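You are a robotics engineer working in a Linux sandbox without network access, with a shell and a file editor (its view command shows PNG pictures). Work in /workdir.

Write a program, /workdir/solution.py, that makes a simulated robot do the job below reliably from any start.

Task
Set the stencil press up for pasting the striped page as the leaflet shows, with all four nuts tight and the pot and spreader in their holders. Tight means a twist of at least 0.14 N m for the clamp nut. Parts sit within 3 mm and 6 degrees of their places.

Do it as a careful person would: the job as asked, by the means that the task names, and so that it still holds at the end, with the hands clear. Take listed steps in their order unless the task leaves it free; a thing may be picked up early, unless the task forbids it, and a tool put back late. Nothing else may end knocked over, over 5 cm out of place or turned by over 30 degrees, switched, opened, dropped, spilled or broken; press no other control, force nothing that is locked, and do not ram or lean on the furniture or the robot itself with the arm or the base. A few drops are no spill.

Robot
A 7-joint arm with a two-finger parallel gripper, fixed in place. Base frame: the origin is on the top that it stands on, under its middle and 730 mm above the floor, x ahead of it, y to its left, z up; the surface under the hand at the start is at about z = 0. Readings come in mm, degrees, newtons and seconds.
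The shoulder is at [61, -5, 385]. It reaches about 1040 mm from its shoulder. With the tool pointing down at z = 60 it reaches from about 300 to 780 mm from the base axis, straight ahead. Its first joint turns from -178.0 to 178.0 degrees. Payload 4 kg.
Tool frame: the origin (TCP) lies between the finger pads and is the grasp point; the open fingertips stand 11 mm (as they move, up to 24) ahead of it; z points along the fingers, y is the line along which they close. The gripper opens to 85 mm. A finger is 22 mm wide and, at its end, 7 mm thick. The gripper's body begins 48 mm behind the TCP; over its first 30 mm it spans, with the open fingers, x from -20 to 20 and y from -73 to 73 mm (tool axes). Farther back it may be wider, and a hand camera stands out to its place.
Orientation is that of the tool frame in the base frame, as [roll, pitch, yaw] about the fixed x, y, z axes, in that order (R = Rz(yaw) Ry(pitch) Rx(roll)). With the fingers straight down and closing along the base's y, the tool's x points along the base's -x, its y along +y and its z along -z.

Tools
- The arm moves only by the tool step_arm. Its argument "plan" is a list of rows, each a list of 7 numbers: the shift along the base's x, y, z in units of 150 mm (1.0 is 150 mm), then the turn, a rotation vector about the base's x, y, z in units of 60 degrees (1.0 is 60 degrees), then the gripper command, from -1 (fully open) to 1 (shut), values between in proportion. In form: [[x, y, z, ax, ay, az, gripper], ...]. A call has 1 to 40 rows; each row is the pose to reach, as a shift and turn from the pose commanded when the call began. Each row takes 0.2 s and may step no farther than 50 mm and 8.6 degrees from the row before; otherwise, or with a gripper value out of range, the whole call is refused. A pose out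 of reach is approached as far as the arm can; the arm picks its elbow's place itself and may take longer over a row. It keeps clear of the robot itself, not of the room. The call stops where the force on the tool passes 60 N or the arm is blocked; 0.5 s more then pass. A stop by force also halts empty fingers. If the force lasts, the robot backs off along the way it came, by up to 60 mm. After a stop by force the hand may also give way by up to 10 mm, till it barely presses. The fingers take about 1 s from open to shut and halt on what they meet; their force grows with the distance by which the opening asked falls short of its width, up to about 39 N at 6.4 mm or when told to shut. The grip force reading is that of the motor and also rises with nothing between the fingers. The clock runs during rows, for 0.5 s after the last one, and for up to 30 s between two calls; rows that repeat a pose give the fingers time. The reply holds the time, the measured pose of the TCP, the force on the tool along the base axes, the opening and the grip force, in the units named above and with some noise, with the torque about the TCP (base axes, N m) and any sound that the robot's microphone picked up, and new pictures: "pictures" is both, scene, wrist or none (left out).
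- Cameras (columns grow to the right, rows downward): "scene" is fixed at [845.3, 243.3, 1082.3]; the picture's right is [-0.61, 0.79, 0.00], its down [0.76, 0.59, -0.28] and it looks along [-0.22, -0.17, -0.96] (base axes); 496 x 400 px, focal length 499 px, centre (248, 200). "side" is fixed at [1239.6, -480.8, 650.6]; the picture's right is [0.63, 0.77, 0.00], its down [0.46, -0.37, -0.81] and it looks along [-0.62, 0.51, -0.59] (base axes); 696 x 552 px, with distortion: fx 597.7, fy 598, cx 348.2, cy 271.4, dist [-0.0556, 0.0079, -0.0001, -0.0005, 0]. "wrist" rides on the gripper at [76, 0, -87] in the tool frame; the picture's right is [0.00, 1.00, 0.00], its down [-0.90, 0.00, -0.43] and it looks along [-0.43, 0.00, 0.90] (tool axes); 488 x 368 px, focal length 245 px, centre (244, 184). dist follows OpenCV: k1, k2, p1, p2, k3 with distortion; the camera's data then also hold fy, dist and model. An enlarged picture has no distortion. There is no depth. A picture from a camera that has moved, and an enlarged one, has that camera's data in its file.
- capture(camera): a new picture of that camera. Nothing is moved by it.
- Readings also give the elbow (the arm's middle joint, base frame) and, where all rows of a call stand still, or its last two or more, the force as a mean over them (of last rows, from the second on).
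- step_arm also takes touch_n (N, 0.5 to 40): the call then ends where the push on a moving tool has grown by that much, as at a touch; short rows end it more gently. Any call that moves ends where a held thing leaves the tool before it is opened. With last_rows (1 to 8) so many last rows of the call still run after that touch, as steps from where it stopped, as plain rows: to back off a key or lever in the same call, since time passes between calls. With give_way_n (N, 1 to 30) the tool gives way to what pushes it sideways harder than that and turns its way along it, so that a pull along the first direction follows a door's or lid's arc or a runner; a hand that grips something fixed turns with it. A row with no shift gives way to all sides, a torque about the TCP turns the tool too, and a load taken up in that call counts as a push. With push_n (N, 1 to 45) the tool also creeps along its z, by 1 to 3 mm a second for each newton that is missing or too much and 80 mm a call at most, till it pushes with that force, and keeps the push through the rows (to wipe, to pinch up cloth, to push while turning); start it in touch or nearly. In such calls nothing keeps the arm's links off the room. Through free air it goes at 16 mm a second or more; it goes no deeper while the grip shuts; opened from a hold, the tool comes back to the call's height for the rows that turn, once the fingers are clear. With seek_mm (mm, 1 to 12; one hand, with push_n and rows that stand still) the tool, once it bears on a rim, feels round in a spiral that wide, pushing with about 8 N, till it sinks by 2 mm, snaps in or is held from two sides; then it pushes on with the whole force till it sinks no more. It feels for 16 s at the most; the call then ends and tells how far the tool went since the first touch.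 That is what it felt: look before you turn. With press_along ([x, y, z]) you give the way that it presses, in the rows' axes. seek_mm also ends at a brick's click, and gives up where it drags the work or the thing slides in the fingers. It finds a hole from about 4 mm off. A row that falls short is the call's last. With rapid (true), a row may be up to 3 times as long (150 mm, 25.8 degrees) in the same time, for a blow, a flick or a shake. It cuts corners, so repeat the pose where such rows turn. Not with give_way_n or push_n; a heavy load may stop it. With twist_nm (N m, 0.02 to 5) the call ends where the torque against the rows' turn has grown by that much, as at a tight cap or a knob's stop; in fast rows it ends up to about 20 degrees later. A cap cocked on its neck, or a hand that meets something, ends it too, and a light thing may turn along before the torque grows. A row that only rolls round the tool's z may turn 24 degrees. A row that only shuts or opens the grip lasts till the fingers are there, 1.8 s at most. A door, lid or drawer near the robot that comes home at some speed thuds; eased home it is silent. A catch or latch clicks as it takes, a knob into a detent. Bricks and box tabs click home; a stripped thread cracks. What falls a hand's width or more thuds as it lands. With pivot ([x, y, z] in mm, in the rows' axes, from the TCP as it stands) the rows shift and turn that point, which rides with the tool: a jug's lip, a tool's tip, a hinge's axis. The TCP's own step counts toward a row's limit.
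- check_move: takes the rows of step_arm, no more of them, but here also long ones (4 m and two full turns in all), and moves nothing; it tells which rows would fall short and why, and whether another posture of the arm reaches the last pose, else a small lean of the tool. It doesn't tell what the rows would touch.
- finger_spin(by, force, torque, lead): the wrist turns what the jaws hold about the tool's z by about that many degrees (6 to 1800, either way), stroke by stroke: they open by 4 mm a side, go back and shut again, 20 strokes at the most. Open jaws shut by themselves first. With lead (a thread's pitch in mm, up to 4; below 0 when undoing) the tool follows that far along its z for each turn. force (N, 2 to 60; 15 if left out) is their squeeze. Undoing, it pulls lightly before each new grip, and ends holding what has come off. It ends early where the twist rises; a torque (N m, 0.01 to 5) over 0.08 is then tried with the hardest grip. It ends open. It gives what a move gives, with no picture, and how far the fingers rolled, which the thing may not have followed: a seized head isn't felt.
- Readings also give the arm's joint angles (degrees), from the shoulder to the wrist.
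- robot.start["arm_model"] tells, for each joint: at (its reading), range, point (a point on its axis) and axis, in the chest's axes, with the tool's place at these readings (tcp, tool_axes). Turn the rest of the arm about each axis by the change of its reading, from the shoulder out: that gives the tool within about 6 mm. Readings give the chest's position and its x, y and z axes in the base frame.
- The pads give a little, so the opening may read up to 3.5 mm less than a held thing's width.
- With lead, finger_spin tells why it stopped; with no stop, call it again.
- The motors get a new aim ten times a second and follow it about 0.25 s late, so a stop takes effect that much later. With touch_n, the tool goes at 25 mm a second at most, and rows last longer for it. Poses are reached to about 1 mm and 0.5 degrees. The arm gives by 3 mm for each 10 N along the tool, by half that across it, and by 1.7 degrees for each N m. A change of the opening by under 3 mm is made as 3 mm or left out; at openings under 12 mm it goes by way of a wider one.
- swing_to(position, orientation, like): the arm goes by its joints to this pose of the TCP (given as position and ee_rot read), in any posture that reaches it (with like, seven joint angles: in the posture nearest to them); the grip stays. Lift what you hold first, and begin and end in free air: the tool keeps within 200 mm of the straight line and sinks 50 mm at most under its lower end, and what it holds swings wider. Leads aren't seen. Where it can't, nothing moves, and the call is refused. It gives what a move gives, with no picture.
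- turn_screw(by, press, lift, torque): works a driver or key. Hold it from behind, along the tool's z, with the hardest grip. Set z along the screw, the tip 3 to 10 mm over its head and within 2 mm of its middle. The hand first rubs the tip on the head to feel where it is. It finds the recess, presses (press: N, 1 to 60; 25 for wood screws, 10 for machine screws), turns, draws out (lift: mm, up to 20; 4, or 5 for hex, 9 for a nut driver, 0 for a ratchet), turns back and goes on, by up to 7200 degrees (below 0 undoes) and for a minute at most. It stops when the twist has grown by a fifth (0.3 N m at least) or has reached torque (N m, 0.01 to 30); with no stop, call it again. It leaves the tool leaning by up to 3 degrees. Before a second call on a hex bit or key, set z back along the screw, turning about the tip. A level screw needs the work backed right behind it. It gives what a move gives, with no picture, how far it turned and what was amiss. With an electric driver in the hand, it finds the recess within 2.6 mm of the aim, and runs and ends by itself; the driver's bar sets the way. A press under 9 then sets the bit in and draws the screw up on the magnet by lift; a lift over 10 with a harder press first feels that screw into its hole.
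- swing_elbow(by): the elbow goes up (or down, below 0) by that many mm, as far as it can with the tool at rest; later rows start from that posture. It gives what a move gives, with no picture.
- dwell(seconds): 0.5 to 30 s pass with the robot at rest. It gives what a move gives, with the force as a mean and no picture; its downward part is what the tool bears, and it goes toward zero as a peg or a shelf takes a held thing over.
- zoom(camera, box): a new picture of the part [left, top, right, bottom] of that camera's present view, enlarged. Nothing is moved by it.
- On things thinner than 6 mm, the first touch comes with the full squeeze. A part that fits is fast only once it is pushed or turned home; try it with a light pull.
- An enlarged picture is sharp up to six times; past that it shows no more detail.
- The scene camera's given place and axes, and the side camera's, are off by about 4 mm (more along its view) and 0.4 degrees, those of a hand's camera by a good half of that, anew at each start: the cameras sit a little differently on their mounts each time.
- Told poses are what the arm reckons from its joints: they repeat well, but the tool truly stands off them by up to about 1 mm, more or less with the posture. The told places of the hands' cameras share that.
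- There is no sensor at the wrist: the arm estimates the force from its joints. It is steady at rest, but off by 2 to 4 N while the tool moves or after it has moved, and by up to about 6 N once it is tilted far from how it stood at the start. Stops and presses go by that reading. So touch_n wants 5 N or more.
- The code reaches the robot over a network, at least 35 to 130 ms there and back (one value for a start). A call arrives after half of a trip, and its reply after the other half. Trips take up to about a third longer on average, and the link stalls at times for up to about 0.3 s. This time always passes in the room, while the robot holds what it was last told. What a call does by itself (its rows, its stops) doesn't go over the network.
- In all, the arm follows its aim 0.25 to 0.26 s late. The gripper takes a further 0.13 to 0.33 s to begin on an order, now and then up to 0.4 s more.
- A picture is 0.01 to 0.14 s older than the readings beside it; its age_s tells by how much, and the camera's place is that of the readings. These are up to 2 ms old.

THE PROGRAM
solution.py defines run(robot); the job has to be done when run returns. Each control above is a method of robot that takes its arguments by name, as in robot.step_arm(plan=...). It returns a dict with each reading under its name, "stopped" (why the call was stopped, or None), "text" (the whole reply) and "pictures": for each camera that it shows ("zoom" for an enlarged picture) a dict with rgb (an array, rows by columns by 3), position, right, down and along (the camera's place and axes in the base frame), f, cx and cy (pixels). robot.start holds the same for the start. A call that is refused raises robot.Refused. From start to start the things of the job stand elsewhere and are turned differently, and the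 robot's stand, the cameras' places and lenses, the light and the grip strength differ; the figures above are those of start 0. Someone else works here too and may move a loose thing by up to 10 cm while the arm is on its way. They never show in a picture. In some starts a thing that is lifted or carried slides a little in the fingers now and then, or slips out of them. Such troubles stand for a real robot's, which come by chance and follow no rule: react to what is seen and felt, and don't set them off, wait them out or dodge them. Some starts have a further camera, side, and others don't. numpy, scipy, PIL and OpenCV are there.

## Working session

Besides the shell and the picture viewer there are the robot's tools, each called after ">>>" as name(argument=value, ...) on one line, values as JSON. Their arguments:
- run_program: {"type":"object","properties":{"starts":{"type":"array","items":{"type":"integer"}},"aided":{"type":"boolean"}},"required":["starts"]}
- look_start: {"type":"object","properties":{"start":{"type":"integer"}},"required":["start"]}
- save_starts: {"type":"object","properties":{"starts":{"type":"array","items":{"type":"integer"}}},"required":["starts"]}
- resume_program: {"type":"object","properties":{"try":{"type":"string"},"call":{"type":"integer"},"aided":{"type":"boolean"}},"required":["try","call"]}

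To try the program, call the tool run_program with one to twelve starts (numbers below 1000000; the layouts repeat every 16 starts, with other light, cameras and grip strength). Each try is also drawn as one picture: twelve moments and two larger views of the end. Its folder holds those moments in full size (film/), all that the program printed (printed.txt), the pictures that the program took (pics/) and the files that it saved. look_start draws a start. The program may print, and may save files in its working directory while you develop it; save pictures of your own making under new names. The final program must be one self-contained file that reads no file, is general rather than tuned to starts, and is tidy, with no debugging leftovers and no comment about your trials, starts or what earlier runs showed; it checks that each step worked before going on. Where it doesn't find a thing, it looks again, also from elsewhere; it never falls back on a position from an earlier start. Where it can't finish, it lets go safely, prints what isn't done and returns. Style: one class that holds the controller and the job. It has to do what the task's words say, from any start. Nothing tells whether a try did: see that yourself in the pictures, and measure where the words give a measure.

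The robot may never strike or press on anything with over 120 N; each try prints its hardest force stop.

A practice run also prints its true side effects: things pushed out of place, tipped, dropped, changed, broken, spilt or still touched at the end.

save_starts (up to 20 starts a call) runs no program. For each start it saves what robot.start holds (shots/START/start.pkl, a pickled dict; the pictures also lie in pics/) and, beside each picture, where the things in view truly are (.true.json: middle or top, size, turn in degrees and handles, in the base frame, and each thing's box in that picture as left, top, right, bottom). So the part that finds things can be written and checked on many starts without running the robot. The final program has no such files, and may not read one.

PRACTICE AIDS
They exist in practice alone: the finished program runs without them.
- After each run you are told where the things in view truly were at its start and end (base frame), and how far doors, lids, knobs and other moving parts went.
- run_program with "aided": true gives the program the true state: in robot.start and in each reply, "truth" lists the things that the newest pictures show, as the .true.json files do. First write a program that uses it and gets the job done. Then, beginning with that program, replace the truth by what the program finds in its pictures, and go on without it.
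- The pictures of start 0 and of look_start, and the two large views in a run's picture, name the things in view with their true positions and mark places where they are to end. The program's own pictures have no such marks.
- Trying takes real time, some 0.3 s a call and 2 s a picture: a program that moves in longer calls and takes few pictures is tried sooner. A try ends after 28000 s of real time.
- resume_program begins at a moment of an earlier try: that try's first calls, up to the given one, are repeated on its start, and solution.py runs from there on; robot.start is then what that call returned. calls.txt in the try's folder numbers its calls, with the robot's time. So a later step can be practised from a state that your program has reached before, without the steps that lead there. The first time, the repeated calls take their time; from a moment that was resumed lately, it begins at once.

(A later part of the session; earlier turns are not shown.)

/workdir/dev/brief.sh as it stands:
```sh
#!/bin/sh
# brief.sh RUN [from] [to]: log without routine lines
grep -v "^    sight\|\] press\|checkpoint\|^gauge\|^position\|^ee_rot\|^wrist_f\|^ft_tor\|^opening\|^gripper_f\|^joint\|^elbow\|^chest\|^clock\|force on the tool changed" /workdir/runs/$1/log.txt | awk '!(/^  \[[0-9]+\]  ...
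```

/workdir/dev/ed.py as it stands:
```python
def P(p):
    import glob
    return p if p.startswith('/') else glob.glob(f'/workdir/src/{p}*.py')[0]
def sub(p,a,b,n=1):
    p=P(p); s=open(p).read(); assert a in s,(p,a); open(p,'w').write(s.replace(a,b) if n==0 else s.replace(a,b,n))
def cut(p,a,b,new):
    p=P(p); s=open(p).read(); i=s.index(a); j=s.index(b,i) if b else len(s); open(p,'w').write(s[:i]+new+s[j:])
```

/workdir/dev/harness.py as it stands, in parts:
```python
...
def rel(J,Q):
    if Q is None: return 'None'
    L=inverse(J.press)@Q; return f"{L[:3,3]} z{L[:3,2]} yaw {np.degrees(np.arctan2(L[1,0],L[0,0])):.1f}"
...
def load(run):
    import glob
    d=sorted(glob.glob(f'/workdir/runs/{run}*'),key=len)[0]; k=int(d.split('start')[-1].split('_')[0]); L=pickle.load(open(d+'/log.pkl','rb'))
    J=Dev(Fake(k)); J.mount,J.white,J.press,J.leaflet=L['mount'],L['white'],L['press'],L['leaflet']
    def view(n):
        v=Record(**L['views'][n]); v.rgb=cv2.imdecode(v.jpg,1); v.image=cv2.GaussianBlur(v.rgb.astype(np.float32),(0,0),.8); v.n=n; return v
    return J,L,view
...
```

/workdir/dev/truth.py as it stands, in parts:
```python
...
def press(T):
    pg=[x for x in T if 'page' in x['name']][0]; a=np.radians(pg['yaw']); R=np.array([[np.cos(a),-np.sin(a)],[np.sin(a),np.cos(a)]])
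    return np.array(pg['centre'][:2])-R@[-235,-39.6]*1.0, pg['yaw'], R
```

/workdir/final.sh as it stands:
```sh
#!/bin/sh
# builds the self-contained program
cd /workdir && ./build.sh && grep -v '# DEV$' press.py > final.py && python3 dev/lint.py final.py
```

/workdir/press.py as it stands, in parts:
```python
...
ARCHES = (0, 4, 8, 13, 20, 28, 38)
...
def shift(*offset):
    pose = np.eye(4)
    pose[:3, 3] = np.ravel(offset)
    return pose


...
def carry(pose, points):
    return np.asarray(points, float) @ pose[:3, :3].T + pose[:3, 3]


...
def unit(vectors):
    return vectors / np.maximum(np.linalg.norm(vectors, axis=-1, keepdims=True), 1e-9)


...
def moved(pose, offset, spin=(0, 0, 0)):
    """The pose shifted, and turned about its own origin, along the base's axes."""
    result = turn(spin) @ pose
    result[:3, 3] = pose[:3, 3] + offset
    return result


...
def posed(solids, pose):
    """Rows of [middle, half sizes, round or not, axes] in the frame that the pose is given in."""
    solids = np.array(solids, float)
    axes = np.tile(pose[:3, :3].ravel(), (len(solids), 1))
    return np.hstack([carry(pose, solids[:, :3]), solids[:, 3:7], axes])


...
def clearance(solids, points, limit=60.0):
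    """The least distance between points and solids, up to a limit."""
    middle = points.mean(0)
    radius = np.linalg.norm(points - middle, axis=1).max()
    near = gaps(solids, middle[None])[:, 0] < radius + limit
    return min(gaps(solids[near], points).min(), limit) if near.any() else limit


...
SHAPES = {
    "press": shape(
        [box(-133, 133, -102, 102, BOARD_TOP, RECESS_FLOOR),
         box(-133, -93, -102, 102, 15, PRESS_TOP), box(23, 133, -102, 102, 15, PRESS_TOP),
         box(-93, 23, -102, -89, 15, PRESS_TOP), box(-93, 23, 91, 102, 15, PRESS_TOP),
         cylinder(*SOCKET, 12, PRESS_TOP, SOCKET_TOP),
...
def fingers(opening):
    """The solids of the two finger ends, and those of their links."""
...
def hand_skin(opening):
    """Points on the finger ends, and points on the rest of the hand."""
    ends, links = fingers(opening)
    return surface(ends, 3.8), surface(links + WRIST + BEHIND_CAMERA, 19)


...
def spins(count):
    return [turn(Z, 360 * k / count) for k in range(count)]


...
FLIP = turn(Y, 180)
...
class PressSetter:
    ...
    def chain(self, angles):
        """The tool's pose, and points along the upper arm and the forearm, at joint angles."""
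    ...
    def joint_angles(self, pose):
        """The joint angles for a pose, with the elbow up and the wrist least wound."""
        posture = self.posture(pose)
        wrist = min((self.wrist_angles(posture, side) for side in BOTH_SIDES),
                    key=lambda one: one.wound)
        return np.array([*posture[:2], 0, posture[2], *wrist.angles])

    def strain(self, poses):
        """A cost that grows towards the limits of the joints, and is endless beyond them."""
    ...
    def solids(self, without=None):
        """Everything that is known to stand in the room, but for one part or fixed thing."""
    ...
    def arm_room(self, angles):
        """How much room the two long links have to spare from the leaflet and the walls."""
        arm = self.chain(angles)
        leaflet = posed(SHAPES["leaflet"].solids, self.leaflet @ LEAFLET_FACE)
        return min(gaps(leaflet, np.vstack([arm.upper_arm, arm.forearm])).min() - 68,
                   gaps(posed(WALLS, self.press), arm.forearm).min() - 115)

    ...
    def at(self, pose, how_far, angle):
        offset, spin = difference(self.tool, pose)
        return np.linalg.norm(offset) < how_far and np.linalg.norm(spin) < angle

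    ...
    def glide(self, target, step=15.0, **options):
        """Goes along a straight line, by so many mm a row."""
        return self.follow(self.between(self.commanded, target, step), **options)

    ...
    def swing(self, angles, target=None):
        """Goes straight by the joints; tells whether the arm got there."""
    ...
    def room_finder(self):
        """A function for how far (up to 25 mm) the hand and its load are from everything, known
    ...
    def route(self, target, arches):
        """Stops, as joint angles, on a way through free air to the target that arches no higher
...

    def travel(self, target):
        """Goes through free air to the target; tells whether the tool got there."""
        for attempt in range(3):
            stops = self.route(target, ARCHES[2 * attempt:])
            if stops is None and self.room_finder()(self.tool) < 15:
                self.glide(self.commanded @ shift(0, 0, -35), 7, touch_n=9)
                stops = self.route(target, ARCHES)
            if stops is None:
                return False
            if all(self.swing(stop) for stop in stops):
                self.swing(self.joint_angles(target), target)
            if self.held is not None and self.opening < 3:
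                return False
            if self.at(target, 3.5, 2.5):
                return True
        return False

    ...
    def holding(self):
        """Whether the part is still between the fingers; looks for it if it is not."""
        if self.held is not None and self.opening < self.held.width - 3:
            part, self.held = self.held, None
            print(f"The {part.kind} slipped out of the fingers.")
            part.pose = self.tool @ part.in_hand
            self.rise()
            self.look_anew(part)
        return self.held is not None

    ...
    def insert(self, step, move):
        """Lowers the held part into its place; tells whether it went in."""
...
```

View /workdir/runs/025_start60/film.png

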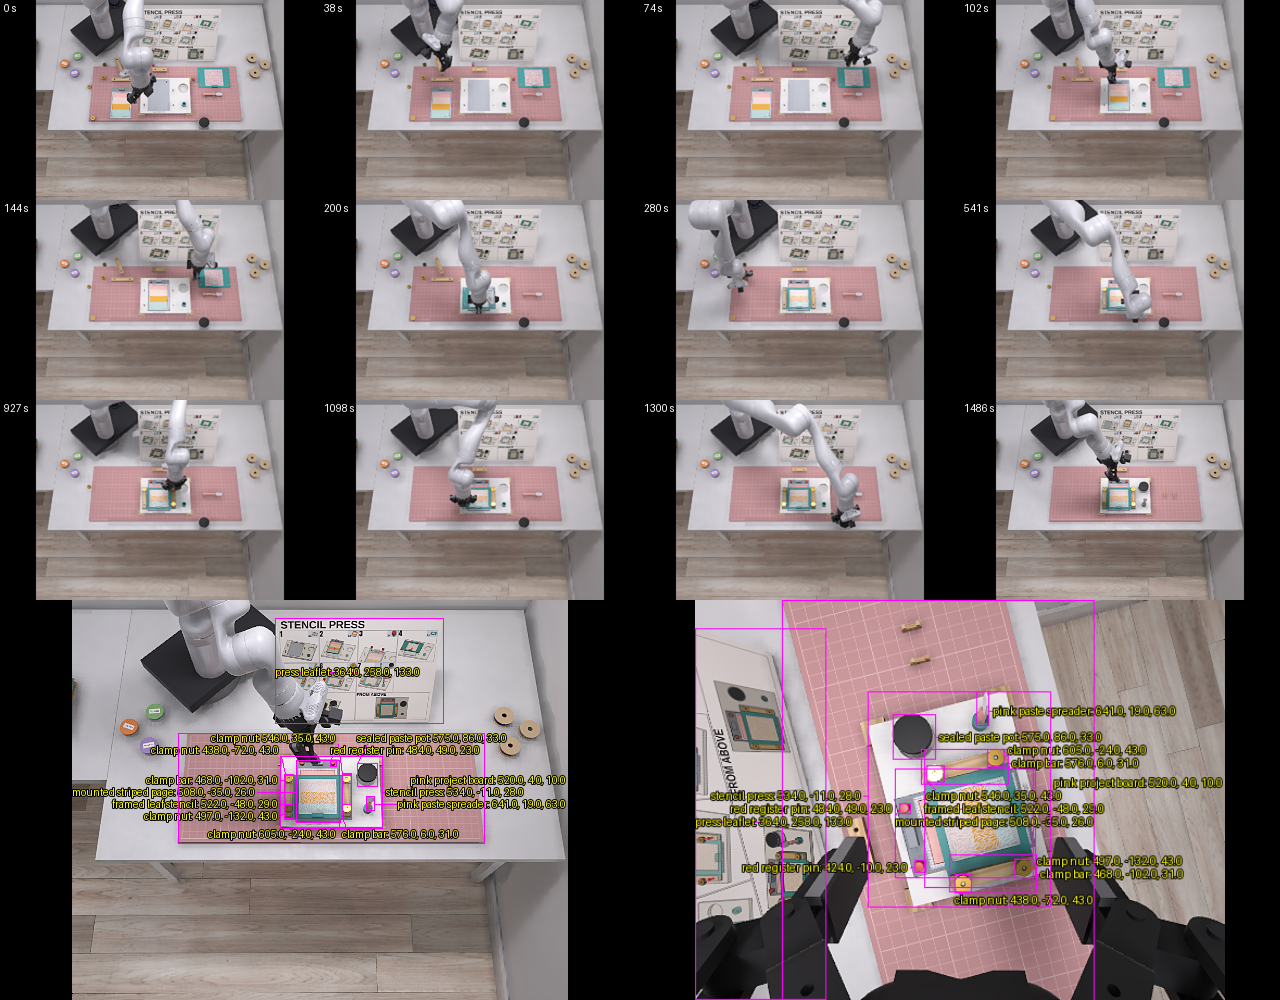

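```bash
cd /workdir && cat > tmp/t4.py <<'E'
import sys; sys.path.insert(0,'/workdir/dev')
from harness import *
J,L,view=load('025_start60')
J.parts=[Record(kind=k,pose=p) for k,p in L['parts']]
J.angles=np.array([28.4,58.8,0.5,106.6,95.,47.,18.3]); J.tool=J.chain(J.angles).tool; J.opening=34
room=J.room_finder()
target=J.press@shift(97,-55,147)@FLIP
for w in spins(2):
    t=target@w; end=J.joint_angles(t); print('end',end.round(),'room ends',room(J.tool),room(t),'arm',J.arm_room(J.angles),J.arm_room(end), rel(J,J.tool))
    for arch in (0,4,8,20):
        st=J.angles.copy(); o=[]
        for s in (.02,.05,.1,.2,.3,.5,.7,.9):
            a=J.angles+s*(end-J.angles); a[1]-=arch*min(s/.1,1); p=J.chain(a).tool
            o.append(f'{room(p):.0f}/{J.arm_room(a):.0f}')
        print(arch,*o)
    print(J.route(t,ARCHES))
e,b=hand_skin(34); S=J.solids(); print([ (p.kind,round(clearance(posed(SHAPES[p.kind].solids,p.pose),carry(J.tool,np.vstack([e,b]))),1)) for p in J.parts])
E
python3 tmp/t4.py; for s in 48 58 54 60; do echo "--- $s"; grep -n -B4 -A6 "SWING STOP\|slipped" runs/025_start$s/log.txt | grep -v "sight\|\] press" | cut -c1-250; done
```

```text
end [   2.   52.    0.   75.   -0.   53. -137.] room ends 18.061282344888433 20.458291505038336 arm 75.60436255833775 153.20149910607597 [ 95.95 -22.2  101.76] z[ 0.01 -0.77 -0.64] yaw 89.8
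0 10/81 -0/89 -1/103 11/131 25/142 25/145 10/148 5/152
4 11/84 10/97 15/120 25/144 25/145 24/148 25/151 25/153
8 13/88 12/106 25/137 25/147 25/148 25/151 25/153 25/153
20 15/98 25/131 25/152 25/152 25/152 25/152 25/153 25/153
None
end [ 2. 52.  0. 75. -0. 53. 43.] room ends 18.061282344888433 22.564612534488766 arm 75.60436255833775 153.20149910607597 [ 95.95 -22.2  101.76] z[ 0.01 -0.77 -0.64] yaw 89.8
0 11/81 1/89 -1/103 8/131 7/142 25/145 25/148 11/152
4 12/84 9/97 15/120 21/144 25/145 25/148 25/151 25/153
8 13/88 12/106 25/137 25/147 25/148 25/151 25/153 25/153
20 14/98 25/131 25/152 25/152 25/152 25/152 25/153 25/153
None
[('stencil', np.float64(56.1)), ('pot', np.float64(39.0)), ('spreader', np.float64(13.5)), ('nut', 60.0), ('nut', np.float64(48.0)), ('nut', 60.0), ('bar', 60.0), ('nut', np.float64(41.8)), ('pin', 60.0), ('bar', np.float64(46.5)), ('pin', 60.0), ('page', 60.0)]
--- 48
114-  [50] pin 0.89 [-116.32  164.08   22.96] z[0. 0. 1.] yaw -2.5
115-MOVE pin t=122.0 cost 1.9 stage False  from tilt 0 post [-18.  56.  94.   0.  31. -14.] to tilt 0 post [ -1.  52. 105.   0.  24. -29.] grip [ 0.   -0.   18.07]
116-  [51] pin 0.83 [-116.01  163.9    22.96] z[0. 0. 1.] yaw 1.4
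117-  gripped t=129.4 F [1.6, 0.4, 0.8] T [-0.03, 0.31, -0.08] op 13.5 gf 29.8 
118:  SWING STOP the held thing left the tool; the commanded pose is now the measured one [0.3, 0.3, 0.8] [ -6.   46.9   0.9 101.3  -1.4  31.7 -22.8] [ -1.  46.   0. 105.   0.  30. -29.]
119-  NOT ARRIVED [ -6.   46.9   0.9 101.3  -1.4  31.7 -22.8] want [ -1.  46.   0. 105.   0.  30. -29.] [ 7.   78.01 96.78] z[-0.  0. -1.] yaw -165.0
120:The pin slipped out of the fingers.
121-  ANEW t 134.5
123-  [54] pin 0.67 [-35.91 111.46  13.97] z[-0. -0. -1.] yaw -179.4
126-  [56] pin 0.64 [-35.62 111.32  13.97] z[-0. -0. -1.] yaw 177.4
--- 58
347-  [178] pot 0.91 [339.17 -89.    30.  ] z[-0. -0.  1.] yaw 7.3
348-MOVE pot t=1503.2 cost 3.9 stage False  from tilt 30 post [54. 84. 28.  1. 38. -1.] to tilt 30 post [ 47.  56. 107.  -7. -12.  12.] grip [ 1.5  -0.   19.03]
349-  [179] pot 0.91 [339.27 -89.19  30.  ] z[-0. -0.  1.] yaw 7.3
350-  gripped t=1510.3 F [1.1, 1.0, -0.2] T [-0.07, 0.13, 0.07] op 51.5 gf 26.1 
351:  SWING STOP the held thing left the tool; the commanded pose is now the measured one [0.7, 1.7, -0.1] [53.6 71.4 -0.8 38.5  6.8 36.3 -6.3] [53. 71. -1. 39.  7. 36. -7.]
352-  NOT ARRIVED [ 46.4  49.3  -0.4 108.   45.   -9.4 -32.8] want [ 47.  49.   0. 108.  46.  -9. -35.] [ 87.63  45.4  102.14] z[ 0.43 -0.25 -0.87] yaw -30.0
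353:The pot slipped out of the fingers.
354-  ANEW t 1522.3
--- 54
110-MOVE page t=92.7 cost 1.6 stage False  from tilt 0 post [-16.  61.  79.  -0.  40.  63.] to tilt 0 post [-11.  49. 118.  -0.  13.  56.] grip [77.   -0.   28.38]
111-  [49] page 0.96 [-210.78  -58.25    7.76] z[ 0. -0.  1.] yaw 1.7
112-  gripped t=99.4 F [-0.2, -0.5, 0.6] T [0.04, 0.19, 0.06] op 30.0 gf 38.1 
113-  STOP stopped in row 5: the held thing left the tool; the commanded pose is now the measured one [-0.5, -0.4, 0.1] [-213.05   18.95   91.51] z[ 0.  0. -1.] yaw -88.3
114:The page slipped out of the fingers.
115-  ANEW t 103.2
120-  [51] page 0.93 [-211.65  -56.02    7.76] z[ 0. -0.  1.] yaw 1.5
--
212-  [87] pin 0.91 [-258.63  -83.85   15.01] z[0.7  0.72 0.  ] yaw -45.0
213-MOVE pin t=369.9 cost 10.0 stage False  from tilt 60 post [-18.  74. 109. -20. -60.  20.] to tilt 30 post [-10.  61.  89.  -3.  60.  -6.] grip [-5.   -0.   25.07]
214-  [88] pin 0.91 [-258.74  -83.94   15.01] z[0.7  0.72 0.  ] yaw -45.1
215-  gripped t=385.7 F [-0.8, -1.6, -0.1] T [0.16, 0.2, 0.23] op 13.7 gf 37.2 
216:  SWING STOP the held thing left the tool; the commanded pose is now the measured one [-2.2, -1.1, 0.1] [-14.8  47.7  -1.  101.7  10.1   6.5  -2.9] [-15.  48.  -1. 102.   8.   6.  -1.]
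217-  NOT ARRIVED [-14.8  47.7  -1.  101.7  10.1   6.5  -2.9] want [-10.  55.   0.  90.  -3.  65.  -3.] [-7.6  69.55 98.44] z[ 0.43  0.25 -0.87] yaw -150.0
218:The pin slipped out of the fingers.
219-  ANEW t 395.9
222-  [90] pin 0.76 [-207.81    5.3    14.77] z[-0.77 -0.63 -0.  ] yaw 129.1
223-MOVE pin t=400.9 cost 15.7 stage True [-260.  -80.   15.] z[-0.  1.  0.] yaw 98.5 from tilt 3 post [-13.  61.  79.   3.  39.   8.] to tilt 0 post [ -11.   72.   51.   -0.   57. -124.] grip [-0.   -0.   21.07]
224-  [91] pin 0.80 [-207.01    5.8    14.77] z[-0.78 -0.62 -0.  ] yaw 128.5
--- 60
78-  [36] page 0.94 [-235.14  -38.65    7.99] z[-0.  0.  1.] yaw -0.0
79-MOVE page t=82.7 cost 1.5 stage False  from tilt 0 post [-28.  49. 131.  -0.   0.  73.] to tilt 0 post [  3.  49. 117.  -0.  14.  42.] grip [ 0.   77.   30.07]
80-  [37] page 0.94 [-235.25  -39.09    7.99] z[-0.  0.  1.] yaw 0.0
81-  gripped t=89.1 F [-1.7, 0.7, 0.8] T [-0.18, -0.17, 0.04] op 14.0 gf 27.8 
82:  SWING STOP the held thing left the tool; the commanded pose is now the measured one [-0.3, -0.2, 0.1] [  2.3  42.1  -0.7 117.1   1.6  20.6  40.8] [  3.  42.   0. 117.  -0.  21.  42.]
83-  NOT ARRIVED [  2.3  42.1  -0.7 117.1   1.6  20.6  40.8] want [  3.  42.   0. 117.  -0.  21.  42.] [-35.    78.    93.98] z[-0. -0. -1.] yaw 0.0
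84:The page slipped out of the fingers.
85-  ANEW t 97.5
90-  [39] page 0.96 [-34.34  -1.21  18.99] z[0. 0. 1.] yaw 0.1
```

```bash
cd /workdir && python3 - <<'E'
import sys; sys.path.insert(0,'dev')
from ed import *
cut('20','''    def travel(self, target):''',None,'''    def step_clear(self):
        """Takes a cramped hand a little way towards more room; tells whether it moved."""
        hand_room, back = self.room_finder(), -self.tool[:3, 2]
        poses = [moved(self.commanded, 35 * way) for way in (0 * Z, back, unit(back + Z), Z)]
        rooms = [min(hand_room(pose), self.arm_room(self.joint_angles(pose)) + 10)
                 if np.isfinite(self.strain(pose)) else -np.inf for pose in poses]
        best = np.argmax(rooms)
        if best > 0:
            self.glide(poses[best], 7, touch_n=9)
        return best > 0

    def travel(self, target):
        """Goes through free air to the target; tells whether the tool got there."""
        for attempt in range(3):
            stops = self.route(target, ARCHES[2 * attempt:])
            if stops is None and self.step_clear():
                stops = self.route(target, ARCHES)
            if stops is None:
                return False
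            if all(self.swing(stop) for stop in stops):
                self.swing(self.joint_angles(target), target)
            if self.emptied():
                return False
            if self.at(target, 3.5, 2.5):
                return True
        return False

    def emptied(self):
        """Whether the part that was held has left the fingers."""
        return self.held is not None and (self.opening < self.held.width - 3
                                          or "left the tool" in (self.reading["stopped"] or ""))
''')
sub('60','''        if self.held is not None and self.opening < self.held.width - 3:
''','''        if self.emptied():
''')
E
./final.sh; dev/brief.sh 025_start58 | grep -v "^ \[.*\] \(nut\|bar\|page\|stencil\) 0.[89]" | cut -c1-170 | head -190
```

```text
triple blanks 0 lines 1861 prints 3
calibrate 0.9823496966354109 (array([0.22, 1.51, 2.07]), array([ 0.09, -0.05, -0.44])) [484.79 368.99 0.01] 4
leaflet 0.8217991494480568 0.2516607
 [8] pin 0.89 [154.53 130.04 23. ] z[-0. -0. 1.] yaw 4.3
 [9] pot 0.94 [338.22 -89.29 30. ] z[-0. -0. 1.] yaw 8.6
 [10] spreader 0.93 [239.09 5.31 20.69] z[1. 0. 0.] yaw 90.0
 [17] page 0.65 [-235.25 -45.27 7.32] z[-0.01 -0.03 1. ] yaw 0.1
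 [18] page 0.56 [-235.27 -31.11 7.98] z[-0. -0. 1.] yaw 0.0
 [27] pin 0.88 [-122.37 185.34 14.99] z[-0. -0. 1.] yaw -2.9
 [28] bar 0.71 [-273.45 185.83 13.12] z[0.03 0.11 0.99] yaw 173.3
== page [-35. 1.] t=58.4
MOVE page t=58.4 cost 1.2 stage False from tilt 0 post [ 19. 51. 114. 0. 15. 71.] to tilt 0 post [44. 53. 99. 0. 28. 46.] grip [ 0. 77. 30.07]
MOVE page t=67.3 cost 0.8 stage False from tilt 0 post [ 19. 51. 114. -0. 15. 71.] to tilt 0 post [44. 53. 99. 0. 28. 46.] grip [ 0. 77. 30.07]
 gripped t=74.0 op 14.0 gf 26.6 
 lined up t=86.6 op 14.0 gf 26.8 off [0.24 0.02 4.77]
 lowered t=88.4 op 14.0 gf 26.6 off [ 0.24 0.22 -0.23]
== pin [-77. 78.] t=91.2
MOVE pin t=91.2 cost 2.5 stage False from tilt 0 post [ 46. 50. 126. 0. 4. 26.] to tilt 0 post [ 40. 51. 105. 0. 24. 35.] grip [ 0. -0. 20.07]
 [46] pin 0.89 [-121.9 185.08 14.99] z[-0. -0. 1.] yaw -6.3
MOVE pin t=96.3 cost 2.5 stage False from tilt 0 post [ 46. 50. 126. -0. 4. 23.] to tilt 0 post [ 40. 51. 105. 0. 24. 20.] grip [ 0. -0. 20.07]
 [47] pin 0.00 [-121.9 185.08 14.99] z[-0. -0. 1.] yaw -6.3
 ANEW t 102.5
 [57] pin 0.06 [484.28 114.88 7.02] z[1. 0.04 0. ] yaw 92.0
MOVE pin t=155.8 cost 1.9 stage False from tilt 0 post [ 61. 64. 71. 0. 45. -11.] to tilt 0 post [ 40. 51. 105. 0. 23. 20.] grip [ 0. -0. 18.07]
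 [60] pin 0.89 [155.33 130.44 23. ] z[-0. -0. 1.] yaw 6.7
MOVE pin t=165.2 cost 1.8 stage False from tilt 0 post [61. 64. 71. -0. 45. -9.] to tilt 0 post [ 40. 51. 105. 0. 23. 20.] grip [ 0. -0. 18.07]
 [61] pin 0.86 [155.12 130.42 23. ] z[-0. -0. 1.] yaw 10.5
 gripped t=173.0 op 13.6 gf 26.8 
 [63] pin 0.90 [-77.74 78.32 78.65] z[ 0.03 -0.02 1. ] yaw -30.0 inhand d [-0.09 -0.02 0.2 ] [ 0.2 -1.85 0.01]
 [65] pin 0.85 [-75.98 78.97 41.81] z[ 0. -0.01 1. ] yaw -30.0 inhand d [-0.07 -0. -0.05] [ 0.07 -0.24 -0. ]
 lined up t=183.6 op 13.6 gf 27.1 off [-0.37 0.18 10.3 ]
 lowered t=186.7 op 13.6 gf 26.0 touch off [-0.27 -0.22 0.5 ]
 [67] pin 0.94 [-76.42 78.16 28.58] z[-0.01 -0. 1. ] yaw -28.7
== pin [ 7. 78.] t=189.7
 [69] pin 0.00 [ 6.99 78.05 27.8 ] z[-0. 0. 1.] yaw 0.0
 [71] pin 0.00 [ 6.91 78.27 27.86] z[0. 0. 1.] yaw -0.0
 [73] pin 0.00 [ 6.66 77.96 27.89] z[0. 0. 1.] yaw -0.0
 [75] pin 0.00 [ 7.34 77.75 27.96] z[ 0. -0. 1.] yaw 0.0
 [76] pin 0.00 [ 7. 78. 28.] z[-0. -0. 1.] yaw 0.0
 ANEW t 207.2
 [86] pin 0.07 [476.52 113.62 8.63] z[ 0.61 0.71 -0.35] yaw -133.7
 [90] pin 0.00 [ 6.8 77.79 27.87] z[-0. 0. 1.] yaw 0.0
 [92] pin 0.00 [ 7.3 77.77 28.08] z[0. 0. 1.] yaw -0.0
 [94] pin 0.00 [ 7.24 77.94 28.28] z[ 0. -0. 1.] yaw 0.0
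 [96] pin 0.00 [ 6.82 78.37 27.35] z[0. 0. 1.] yaw -0.0
 [97] pin 0.00 [ 7. 78. 28.] z[-0. 0. 1.] yaw 0.0
 ANEW t 272.7
 [105] pin 0.86 [-70.24 211.12 6. ] z[ 0. 0. -1.] yaw 178.6
MOVE pin t=303.9 cost 27.0 stage True [-320. -40. 15.] z[0.71 0.71 0. ] yaw 41.3 from tilt 55 post [ 10. 72. 117. -51. 11. 113.] to tilt 35 post [ -8. 71. 66. -26. 68. -4
 [106] pin 0.86 [-70.25 210.32 6. ] z[ 0. 0. -1.] yaw 177.1
MOVE pin t=328.3 cost 26.8 stage True [-200. 100. 15.] z[-1. 0. -0.] yaw 41.3 from tilt 55 post [ 10. 72. 118. -52. 9. 113.] to tilt 35 post [48. 62. 96. 25. 47. 47.] gri
 [107] pin 0.70 [-70.22 210.99 6. ] z[ 0. 0. -1.] yaw 178.4
 gripped t=348.6 op 14.0 gf 27.0 
 [109] pin 0.89 [-199.9 99.87 73.43] z[-1. -0. 0.03] yaw 5.6 inhand d [-0.49 -0.01 -0.36] [ 0.05 -1.55 0.07]
 put down t=367.8 op 14.0 gf 26.6 touch 
 [110] pin 0.81 [-200. 102.38 14.99] z[-1. 0.01 -0. ] yaw -91.4
MOVE pin t=371.4 cost 11.2 stage False from tilt 60 post [-20. 75. 117. -55. 12. 116.] to tilt 30 post [50. 77. 44. 7. 89. 13.] grip [-5. -0. 25.07]
 [111] pin 0.85 [-197.66 103.08 14.99] z[-1. 0.01 -0. ] yaw -91.2
MOVE pin t=391.4 cost 11.2 stage False from tilt 60 post [-20. 75. 117. -55. 12. 116.] to tilt 30 post [50. 77. 44. 7. 89. 13.] grip [-5. -0. 25.07]
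 [112] pin 0.86 [-197.88 102.78 14.99] z[-1. 0.01 -0. ] yaw -91.1
 gripped t=407.9 op 13.6 gf 27.1 
 [114] pin 0.73 [ 7.26 78.42 79.76] z[ 0.02 -0.01 1. ] yaw -29.9 inhand d [-0.47 -0.04 -0.5 ] [ 0.23 -1.12 -0.13]
 [116] pin 0.84 [ 6.65 78.06 41.16] z[-0. -0.01 1. ] yaw -30.0 inhand d [-0.15 0. 0.2 ] [ 0.4 0.13 -0.22]
 lined up t=429.2 op 13.6 gf 26.8 off [-0.23 -0.19 10.26]
 lowered t=432.1 op 13.6 gf 26.4 off [0.37 0.41 0.86]
 [118] pin 0.94 [ 7.47 77.67 28.15] z[ 0. -0. 1.] yaw -30.6
== stencil [-35. -18.] t=435.9
MOVE stencil t=435.9 cost 1.5 stage False from tilt 10 post [57. 76. 40. -6. 55. 29.] to tilt 10 post [29. 60. 79. -9. 36. 58.] grip [ -1.56 -56. 30.95]
MOVE stencil t=441.9 cost 1.4 stage False from tilt 10 post [58. 76. 41. -6. 54. 30.] to tilt 10 post [29. 60. 79. -9. 36. 58.] grip [ -1.56 -56. 30.95]
 gripped t=449.5 op 12.0 gf 27.0 
 lined up t=459.4 op 12.0 gf 26.7 off [-0.64 -0.34 27.03]
 lowered t=464.8 op 12.0 gf 27.0 off [-0.04 0.16 -0.27]
== bar [-111. -18.] t=467.6
MOVE bar t=467.6 cost 3.5 stage False from tilt 14 post [ 15. 51. 128. -5. 14. -22.] to tilt 20 post [ 25. 66. 67. -10. 65. -29.] grip [-0. -0. 24.02]
MOVE bar t=476.5 cost 3.0 stage False from tilt 13 post [ 16. 51. 129. -5. 12. -22.] to tilt 20 post [ 25. 66. 67. -10. 65. -29.] grip [-0. -0. 24.02]
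 gripped t=483.5 op 20.0 gf 26.7 
 lined up t=494.9 op 20.0 gf 26.8 off [ 0.25 -0.09 24.31]
 lowered t=499.9 op 20.0 gf 27.6 off [-0.25 0.21 -0.29]
== bar [ 41. -18.] t=502.9
MOVE bar t=502.9 cost 1.8 stage False from tilt 10 post [ -4. 50. 125. 0. 15. 1.] to tilt 10 post [ 39. 68. 57. -8. 62. -43.] grip [-0. 0. 23.02]
MOVE bar t=509.1 cost 1.8 stage False from tilt 10 post [ -4. 50. 125. 0. 15. 1.] to tilt 10 post [ 39. 68. 57. -8. 62. -43.] grip [-0. 0. 23.02]
 gripped t=516.1 op 20.0 gf 27.2 
 lined up t=527.8 op 20.0 gf 26.4 off [-0.06 -0.09 23.21]
 lowered t=532.8 op 20.0 gf 26.9 off [ 0.24 0.01 -0.69]
== nut [-111. 24.] t=535.6
MOVE nut t=535.6 cost 0.5 stage False from tilt 0 post [ 4. 50. 122. -0. 8. -3.] to tilt 0 post [ 33. 50. 101. 0. 29. -18.] grip [ 0. -0. 20.5]
MOVE nut t=544.5 cost 0.4 stage False from tilt 0 post [ 5. 50. 122. -0. 8. -2.] to tilt 0 post [ 33. 50. 101. 0. 29. -18.] grip [ 0. -0. 20.5]
 gripped t=551.9 op 21.6 gf 26.7 
 lined up t=563.8 op 21.2 gf 26.8 off [0.7 0.38 5.82]
 lowered t=565.8 op 20.7 gf 26.8 off [-0. -0.32 -0.08]
 spun 910.0 0.2 t=638.4 op 31.5 gf 0.0 
 spun 900.0 0.2 t=713.2 op 31.5 gf 0.1 
 spun 336.0 0.2 t=756.9 op 31.5 gf 0.1 the twist at the wrist rose to the torqu
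 spun 2.0 0.2 t=768.5 op 31.5 gf 0.0 the twist at the wrist rose to the torqu
== nut [ 41. -60.] t=771.1
MOVE nut t=771.1 cost 0.7 stage False from tilt 0 post [ 3. 60. 83. 0. 37. -67.] to tilt 0 post [ 40. 65. 61. 0. 54. -70.] grip [ 0. -0. 20.5]
MOVE nut t=778.7 cost 0.3 stage False from tilt 0 post [ 3. 60. 83. 0. 37. -53.] to tilt 0 post [ 40. 65. 61. 0. 54. -55.] grip [ 0. -0. 20.5]
 gripped t=787.0 op 21.2 gf 26.6 
 lined up t=795.0 op 21.2 gf 27.0 off [0.02 0.44 6.04]
 lowered t=797.0 op 20.7 gf 26.8 off [ 0.02 -0.06 -0.06]
 spun 850.0 0.2 t=870.5 op 31.5 gf 0.0 
 spun 900.0 0.2 t=945.0 op 31.5 gf 0.1 
 spun 428.0 0.2 t=998.0 op 31.5 gf 0.1 the twist at the wrist rose to the torqu
 spun 1.0 0.2 t=1009.9 op 31.5 gf 0.1 the twist at the wrist rose to the torqu
== nut [41. 24.] t=1012.5
MOVE nut t=1012.5 cost 1.8 stage False from tilt 20 post [-20. 55. 110. -20. 17. 96.] to tilt 20 post [ 43. 74. 44. -6. 82. -16.] grip [ 0.51 -0. 22.41]
MOVE nut t=1025.0 cost 1.9 stage False from tilt 20 post [-21. 55. 109. -21. 18. 97.] to tilt 20 post [48. 74. 43. 6. 82. 15.] grip [ 0.51 -0. 22.41]
 gripped t=1032.8 op 20.5 gf 27.2 
 lined up t=1048.0 op 20.5 gf 27.0 off [-0.42 -0.14 5.5 ]
 lowered t=1050.0 op 20.5 gf 26.7 off [-0.02 -0.24 0.4 ]
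 spun 930.0 0.2 t=1125.8 op 31.5 gf 0.1 
 spun 900.0 0.2 t=1198.7 op 31.5 gf 0.0 
 spun 336.0 0.2 t=1241.3 op 31.5 gf 0.2 the twist at the wrist rose to the torqu
 spun 1.0 0.2 t=1252.9 op 31.5 gf 0.0 the twist at the wrist rose to the torqu
== nut [-111. -60.] t=1255.9
MOVE nut t=1255.9 cost 0.6 stage False from tilt 0 post [ -6. 57. 95. -0. 28. -87.] to tilt 0 post [ 28. 56. 84. 0. 40. -73.] grip [-4. -0. 20.5]
MOVE nut t=1263.2 cost 0.7 stage False from tilt 0 post [ -6. 57. 95. 0. 28. -86.] to tilt 0 post [ 27. 56. 84. 0. 40. -72.] grip [-8. -0. 20.5]
 gripped t=1271.2 op 21.6 gf 27.0 
 lined up t=1280.5 op 21.6 gf 27.0 off [0.24 0.4 5.7 ]
 lowered t=1282.5 op 21.6 gf 26.6 off [-0.06 -0.2 -0.1 ]
 spun 840.0 0.2 t=1355.5 op 33.1 gf 0.1 
 spun 900.0 0.2 t=1428.1 op 32.9 gf 0.0 
 spun 413.0 0.2 t=1481.1 op 31.5 gf 0.2 the twist at the wrist rose to the torqu
 spun 1.0 0.2 t=1492.7 op 31.5 gf 0.1 the twist at the wrist rose to the torqu
== pot [97. 40.] t=1495.3
MOVE pot t=1495.3 cost 4.1 stage False from tilt 30 post [54. 83. 29. 0. 38. -0.] to tilt 30 post [ 47. 56. 107. -7. -12. 12.] grip [ 1.5 -0. 19.03]
 [178] pot 0.91 [339.17 -89. 30. ] z[-0. -0. 1.] yaw 7.3
MOVE pot t=1503.2 cost 3.9 stage False from tilt 30 post [54. 84. 28. 1. 38. -1.] to tilt 30 post [ 47. 56. 107. -7. -12. 12.] grip [ 1.5 -0. 19.03]
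 [179] pot 0.91 [339.27 -89.19 30. ] z[-0. -0. 1.] yaw 7.3
 gripped t=1510.3 op 51.5 gf 26.1 
 SWING STOP the held thing left the tool; the commanded pose is now the measured one [0.7, 1.7, -0.1] [53.6 71.4 -0.8 38.5 6.8 36.3 -6.3] [53. 71. -1. 39. 7. 36. -7.]
 NOT ARRIVED [ 46.4 49.3 -0.4 108. 45. -9.4 -32.8] want [ 47. 49. 0. 108. 46. -9. -35.] [ 87.63 45.4 102.14] z[ 0.43 -0.25 -0.87] yaw -30.0
The pot slipped out of the fingers.
 ANEW t 1522.3
 [182] pot 0.94 [ 331.35 -104.93 30. ] z[-0. -0. 1.] yaw 2.3
MOVE pot t=1531.4 cost 4.1 stage False from tilt 40 post [50. 80. 44. -8. 16. 8.] to tilt 40 post [ 34. 62. 101. -32. -7. 51.] grip [-3.21 -0. 16.53]
 [183] pot 0.91 [ 332.36 -104.8 30. ] z[-0. -0. 1.] yaw 2.3
MOVE pot t=1535.6 cost 4.1 stage False from tilt 40 post [50. 80. 44. -8. 17. 8.] to tilt 40 post [ 34. 62. 101. -32. -7. 51.] grip [-3.21 -0. 16.53]
 [184] pot 0.91 [ 331.99 -104.92 30. ] z[-0. -0. 1.] yaw 2.1
 gripped t=1542.6 op 52.0 gf 26.7 
 [185] pot 0.84 [96.51 39.93 85.63] z[-0.01 -0. 1. ] yaw -0.2 inhand d [-0.48 -0.01 0.1 ] [-0.02 0.59 -0.02]
 [186] pot 0.80 [96.55 41.06 48.33] z[-0. -0. 1.] yaw -0.2 inhand d [-0.14 -0.01 0.09] [-0.03 0.1 -0.03]
 lined up t=1559.2 op 52.0 gf 26.4 off [-0.47 -0.12 11.96]
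 lowered t=1562.5 op 52.0 gf 26.9 off [ 0.23 -0.02 0.46]
 [187] pot 0.91 [96.99 40.29 32.44] z[ 0.01 -0.01 1. ] yaw -0.1
== spreader [ 97. -55.] t=1565.9
MOVE spreader t=1565.9 cost 16.4 stage True [-260. -40. 13.5] z[-0.87 0.5 -0. ] yaw -120.0 from tilt 10 post [ 53. 77. 39. -7. 57. -146.] to tilt 10 post [18. 58. 91. 7. 
 [188] spreader 0.87 [240.27 5.44 20.69] z[1. 0. 0.] yaw 90.0
MOVE spreader t=1581.0 cost 16.1 stage True [-260. -40. 13.5] z[0.5 0.87 0. ] yaw 150.0 from tilt 10 post [ 53. 77. 38. -7. 57. -146.] to tilt 10 post [ 9. 58. 91. -7. 39
 [189] spreader 0.90 [240.7 5.3 20.69] z[1. 0. 0.] yaw 90.0
 gripped t=1591.0 op 12.0 gf 26.5 
 [190] spreader 0.58 [-259.75 -40.07 69.92] z[0.5 0.87 0. ] yaw 150.2 inhand d [0.52 0.04 0.36] [ 1.51 0.02 -0.63]
 put down t=1606.8 op 12.0 gf 26.7 
 [191] spreader 0.83 [-259.01 -38.78 13.67] z[0.5 0.87 0. ] yaw 150.1
MOVE spreader t=1610.6 cost 9.5 stage False from tilt 40 post [ 38. 61. 122. 37. -18. -69.] to tilt 50 post [ 65. 67. 89. 44. -2. 125.] grip [-2.47 -0. 26.38]
 [192] spreader 0.86 [-260.52 -40.89 13.67] z[0.5 0.87 0. ] yaw 150.0
MOVE spreader t=1622.6 cost 9.5 stage False from tilt 40 post [ 38. 61. 121. 37. -18. -68.] to tilt 50 post [ 65. 67. 89. 44. -2. 125.] grip [-2.47 -0. 26.38]
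 [193] spreader 0.80 [-260.83 -41.4 13.67] z[0.5 0.87 0. ] yaw 150.1
 gripped t=1633.0 op 12.0 gf 26.7 
 [194] spreader 0.67 [ 97.39 -54.57 103.41] z[ 0.01 -0. 1. ] yaw -0.2 inhand d [ 0.19 -0.11 0.1 ] [ 0.54 0.01 -0.3 ]
 [195] spreader 0.51 [ 96.16 -56.31 81.45] z[ 0.01 -0. 1. ] yaw 0.1 inhand d [ 0.21 -0.01 0.1 ] [-0. 0.01 0.17]
 lined up t=1651.7 op 12.0 gf 26.7 off [ 0.11 0.06 28.03]
 lowered t=1657.3 op 12.0 gf 26.9 off [ 0.01 -0.04 -0.27]
 NOT ARRIVED [65.7 62.2 0.5 92. 91.1 43.5 34.2] want [44. 64. 0. 48. 0. 68. 46.] [ 97. -55. 147.] z[-0. -0. -1.] yaw -0.0
 NOT ARRIVED [65.7 62.2 0.5 92. 91.1 43.5 34.2] want [44. 64. 0. 48. 0. 68. 46.] [ 97. -55. 147.] z[-0. -0. -1.] yaw -0.0
 [196] spreader 0.75 [ 97.04 -57.02 50.5 ] z[0.01 0.01 1. ] yaw -2.9
MOVE spreader t=1660.3 cost 5.6 stage False from tilt 41 post [ 61. 65. 83. 36. 11. 127.] to tilt 40 post [ 60. 63. 86. 34. 7. 130.] grip [ 1.29 -0. 19.62]
 [197] spreader 0.75 [ 97.02 -56.46 50.73] z[0.01 0.04 1. ] yaw -2.6
MOVE spreader t=1662.8 cost 5.7 stage False from tilt 42 post [ 61. 65. 84. 37. 9. 127.] to tilt 40 post [ 60. 63. 86. 34. 7. 130.] grip [ 1.29 -0. 19.62]
 ANEW t 1667.6
 [241] spreader 0.53 [-10.25 -78.58 30.93] z[-1. -0.1 -0. ] yaw -84.5
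 [272] spreader 0.52 [ -70.04 -104.96 13.68] z[-1. 0. -0.] yaw -90.1
 [273] spreader 0.62 [ 69.77 -105.13 13.68] z[ 1. -0. 0.] yaw 90.0
 [277] spreader 0.51 [ 70.53 -105.12 13.68] z[1. 0.03 0. ] yaw 91.8
 [289] spreader 0.51 [ -9.51 -78.4 29.96] z[-0.99 0.06 -0.09] yaw -95.6
 pinched t=1765.8 op 2.1 gf 21.2 
 [301] spreader 0.91 [ 98.19 -55.19 51.34] z[0.01 0.01 1. ] yaw 1.0
The press is set up.
```

```bash
cd /workdir && awk '/ANEW t 102.5/,/MOVE pin t=303.9/' runs/025_start58/log.txt | grep -v "\] press\|^gauge" | cut -c1-120 | head -60; python3 dev/harness.py 025_start58 48-59 4 400 raw
```

```text
  ANEW t 102.5
    sight pin 0.30 [155.  131.5]
    sight pin 0.83 [156. 133.]
    sight pin 0.47 [155. 130.]
    sight pin 0.57 [471.  104.5]
  [57] pin 0.06 [484.28 114.88   7.02] z[1.   0.04 0.  ] yaw 92.0
    sight pin 0.81 [154.5 131.5]
    sight pin 0.83 [156. 130.]
MOVE pin t=155.8 cost 1.9 stage False  from tilt 0 post [ 61.  64.  71.   0.  45. -11.] to tilt 0 post [ 40.  51. 105.  
  [60] pin 0.89 [155.33 130.44  23.  ] z[-0. -0.  1.] yaw 6.7
MOVE pin t=165.2 cost 1.8 stage False  from tilt 0 post [61. 64. 71. -0. 45. -9.] to tilt 0 post [ 40.  51. 105.   0.  2
  [61] pin 0.86 [155.12 130.42  23.  ] z[-0. -0.  1.] yaw 10.5
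  gripped t=173.0 F [0.9, 0.3, 0.1] T [0.2, 0.04, 0.14] op 13.6 gf 26.8 
  [63] pin 0.90 [-77.74  78.32  78.65] z[ 0.03 -0.02  1.  ] yaw -30.0 inhand d [-0.09 -0.02  0.2 ] [ 0.2  -1.85  0.01]
  [65] pin 0.85 [-75.98  78.97  41.81] z[ 0.   -0.01  1.  ] yaw -30.0 inhand d [-0.07 -0.   -0.05] [ 0.07 -0.24 -0.  ]
  lined up t=183.6 F [1.4, 0.7, 0.5] T [0.05, 0.25, 0.0] op 13.6 gf 27.1  off [-0.37  0.18 10.3 ]
  STOP stopped in row 11: the force on the tool changed [1.0, -0.1, 0.8] [-77.32  78.81  46.33] z[ 0.03 -0.03 -1.  ] yaw
  lowered t=186.7 F [1.0, -0.1, 0.8] T [0.25, 0.05, 0.27] op 13.6 gf 26.0 stopped in row 11: the force on the tool off [
  [67] pin 0.94 [-76.42  78.16  28.58] z[-0.01 -0.    1.  ] yaw -28.7
== pin [ 7. 78.] t=189.7
  checkpoint call 141
  [69] pin 0.00 [ 6.99 78.05 27.8 ] z[-0.  0.  1.] yaw 0.0
  [71] pin 0.00 [ 6.91 78.27 27.86] z[0. 0. 1.] yaw -0.0
  [73] pin 0.00 [ 6.66 77.96 27.89] z[0. 0. 1.] yaw -0.0
  [75] pin 0.00 [ 7.34 77.75 27.96] z[ 0. -0.  1.] yaw 0.0
  [76] pin 0.00 [ 7. 78. 28.] z[-0. -0.  1.] yaw 0.0
  ANEW t 207.2
    sight pin 0.45 [-79.5  82. ]
    sight pin 0.28 [-69. 199.]
    sight pin 0.75 [-72.5  88. ]
    sight pin 0.30 [-77. 190.]
    sight pin 0.51 [469.5 106. ]
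  [86] pin 0.07 [476.52 113.62   8.63] z[ 0.61  0.71 -0.35] yaw -133.7
    sight pin 0.69 [-81.  88.]
    sight pin 0.50 [-79.5  76. ]
  [90] pin 0.00 [ 6.8  77.79 27.87] z[-0.  0.  1.] yaw 0.0
  [92] pin 0.00 [ 7.3  77.77 28.08] z[0. 0. 1.] yaw -0.0
  [94] pin 0.00 [ 7.24 77.94 28.28] z[ 0. -0.  1.] yaw 0.0
  [96] pin 0.00 [ 6.82 78.37 27.35] z[0. 0. 1.] yaw -0.0
  [97] pin 0.00 [ 7. 78. 28.] z[-0.  0.  1.] yaw 0.0
  ANEW t 272.7
    sight pin 0.30 [-73.  79.]
    sight pin 0.51 [-79.5  82. ]
    sight pin 0.32 [-69. 199.]
    sight pin 0.75 [-74.   86.5]
    sight pin 0.28 [-80. 190.]
    sight pin 0.29 [-81.5 203.5]
  [105] pin 0.86 [-70.24 211.12   6.  ] z[ 0.  0. -1.] yaw 178.6
MOVE pin t=303.9 cost 27.0 stage True [-320.  -40.   15.] z[0.71 0.71 0.  ] yaw 41.3 from tilt 55 post [ 10.  72. 117. -
```

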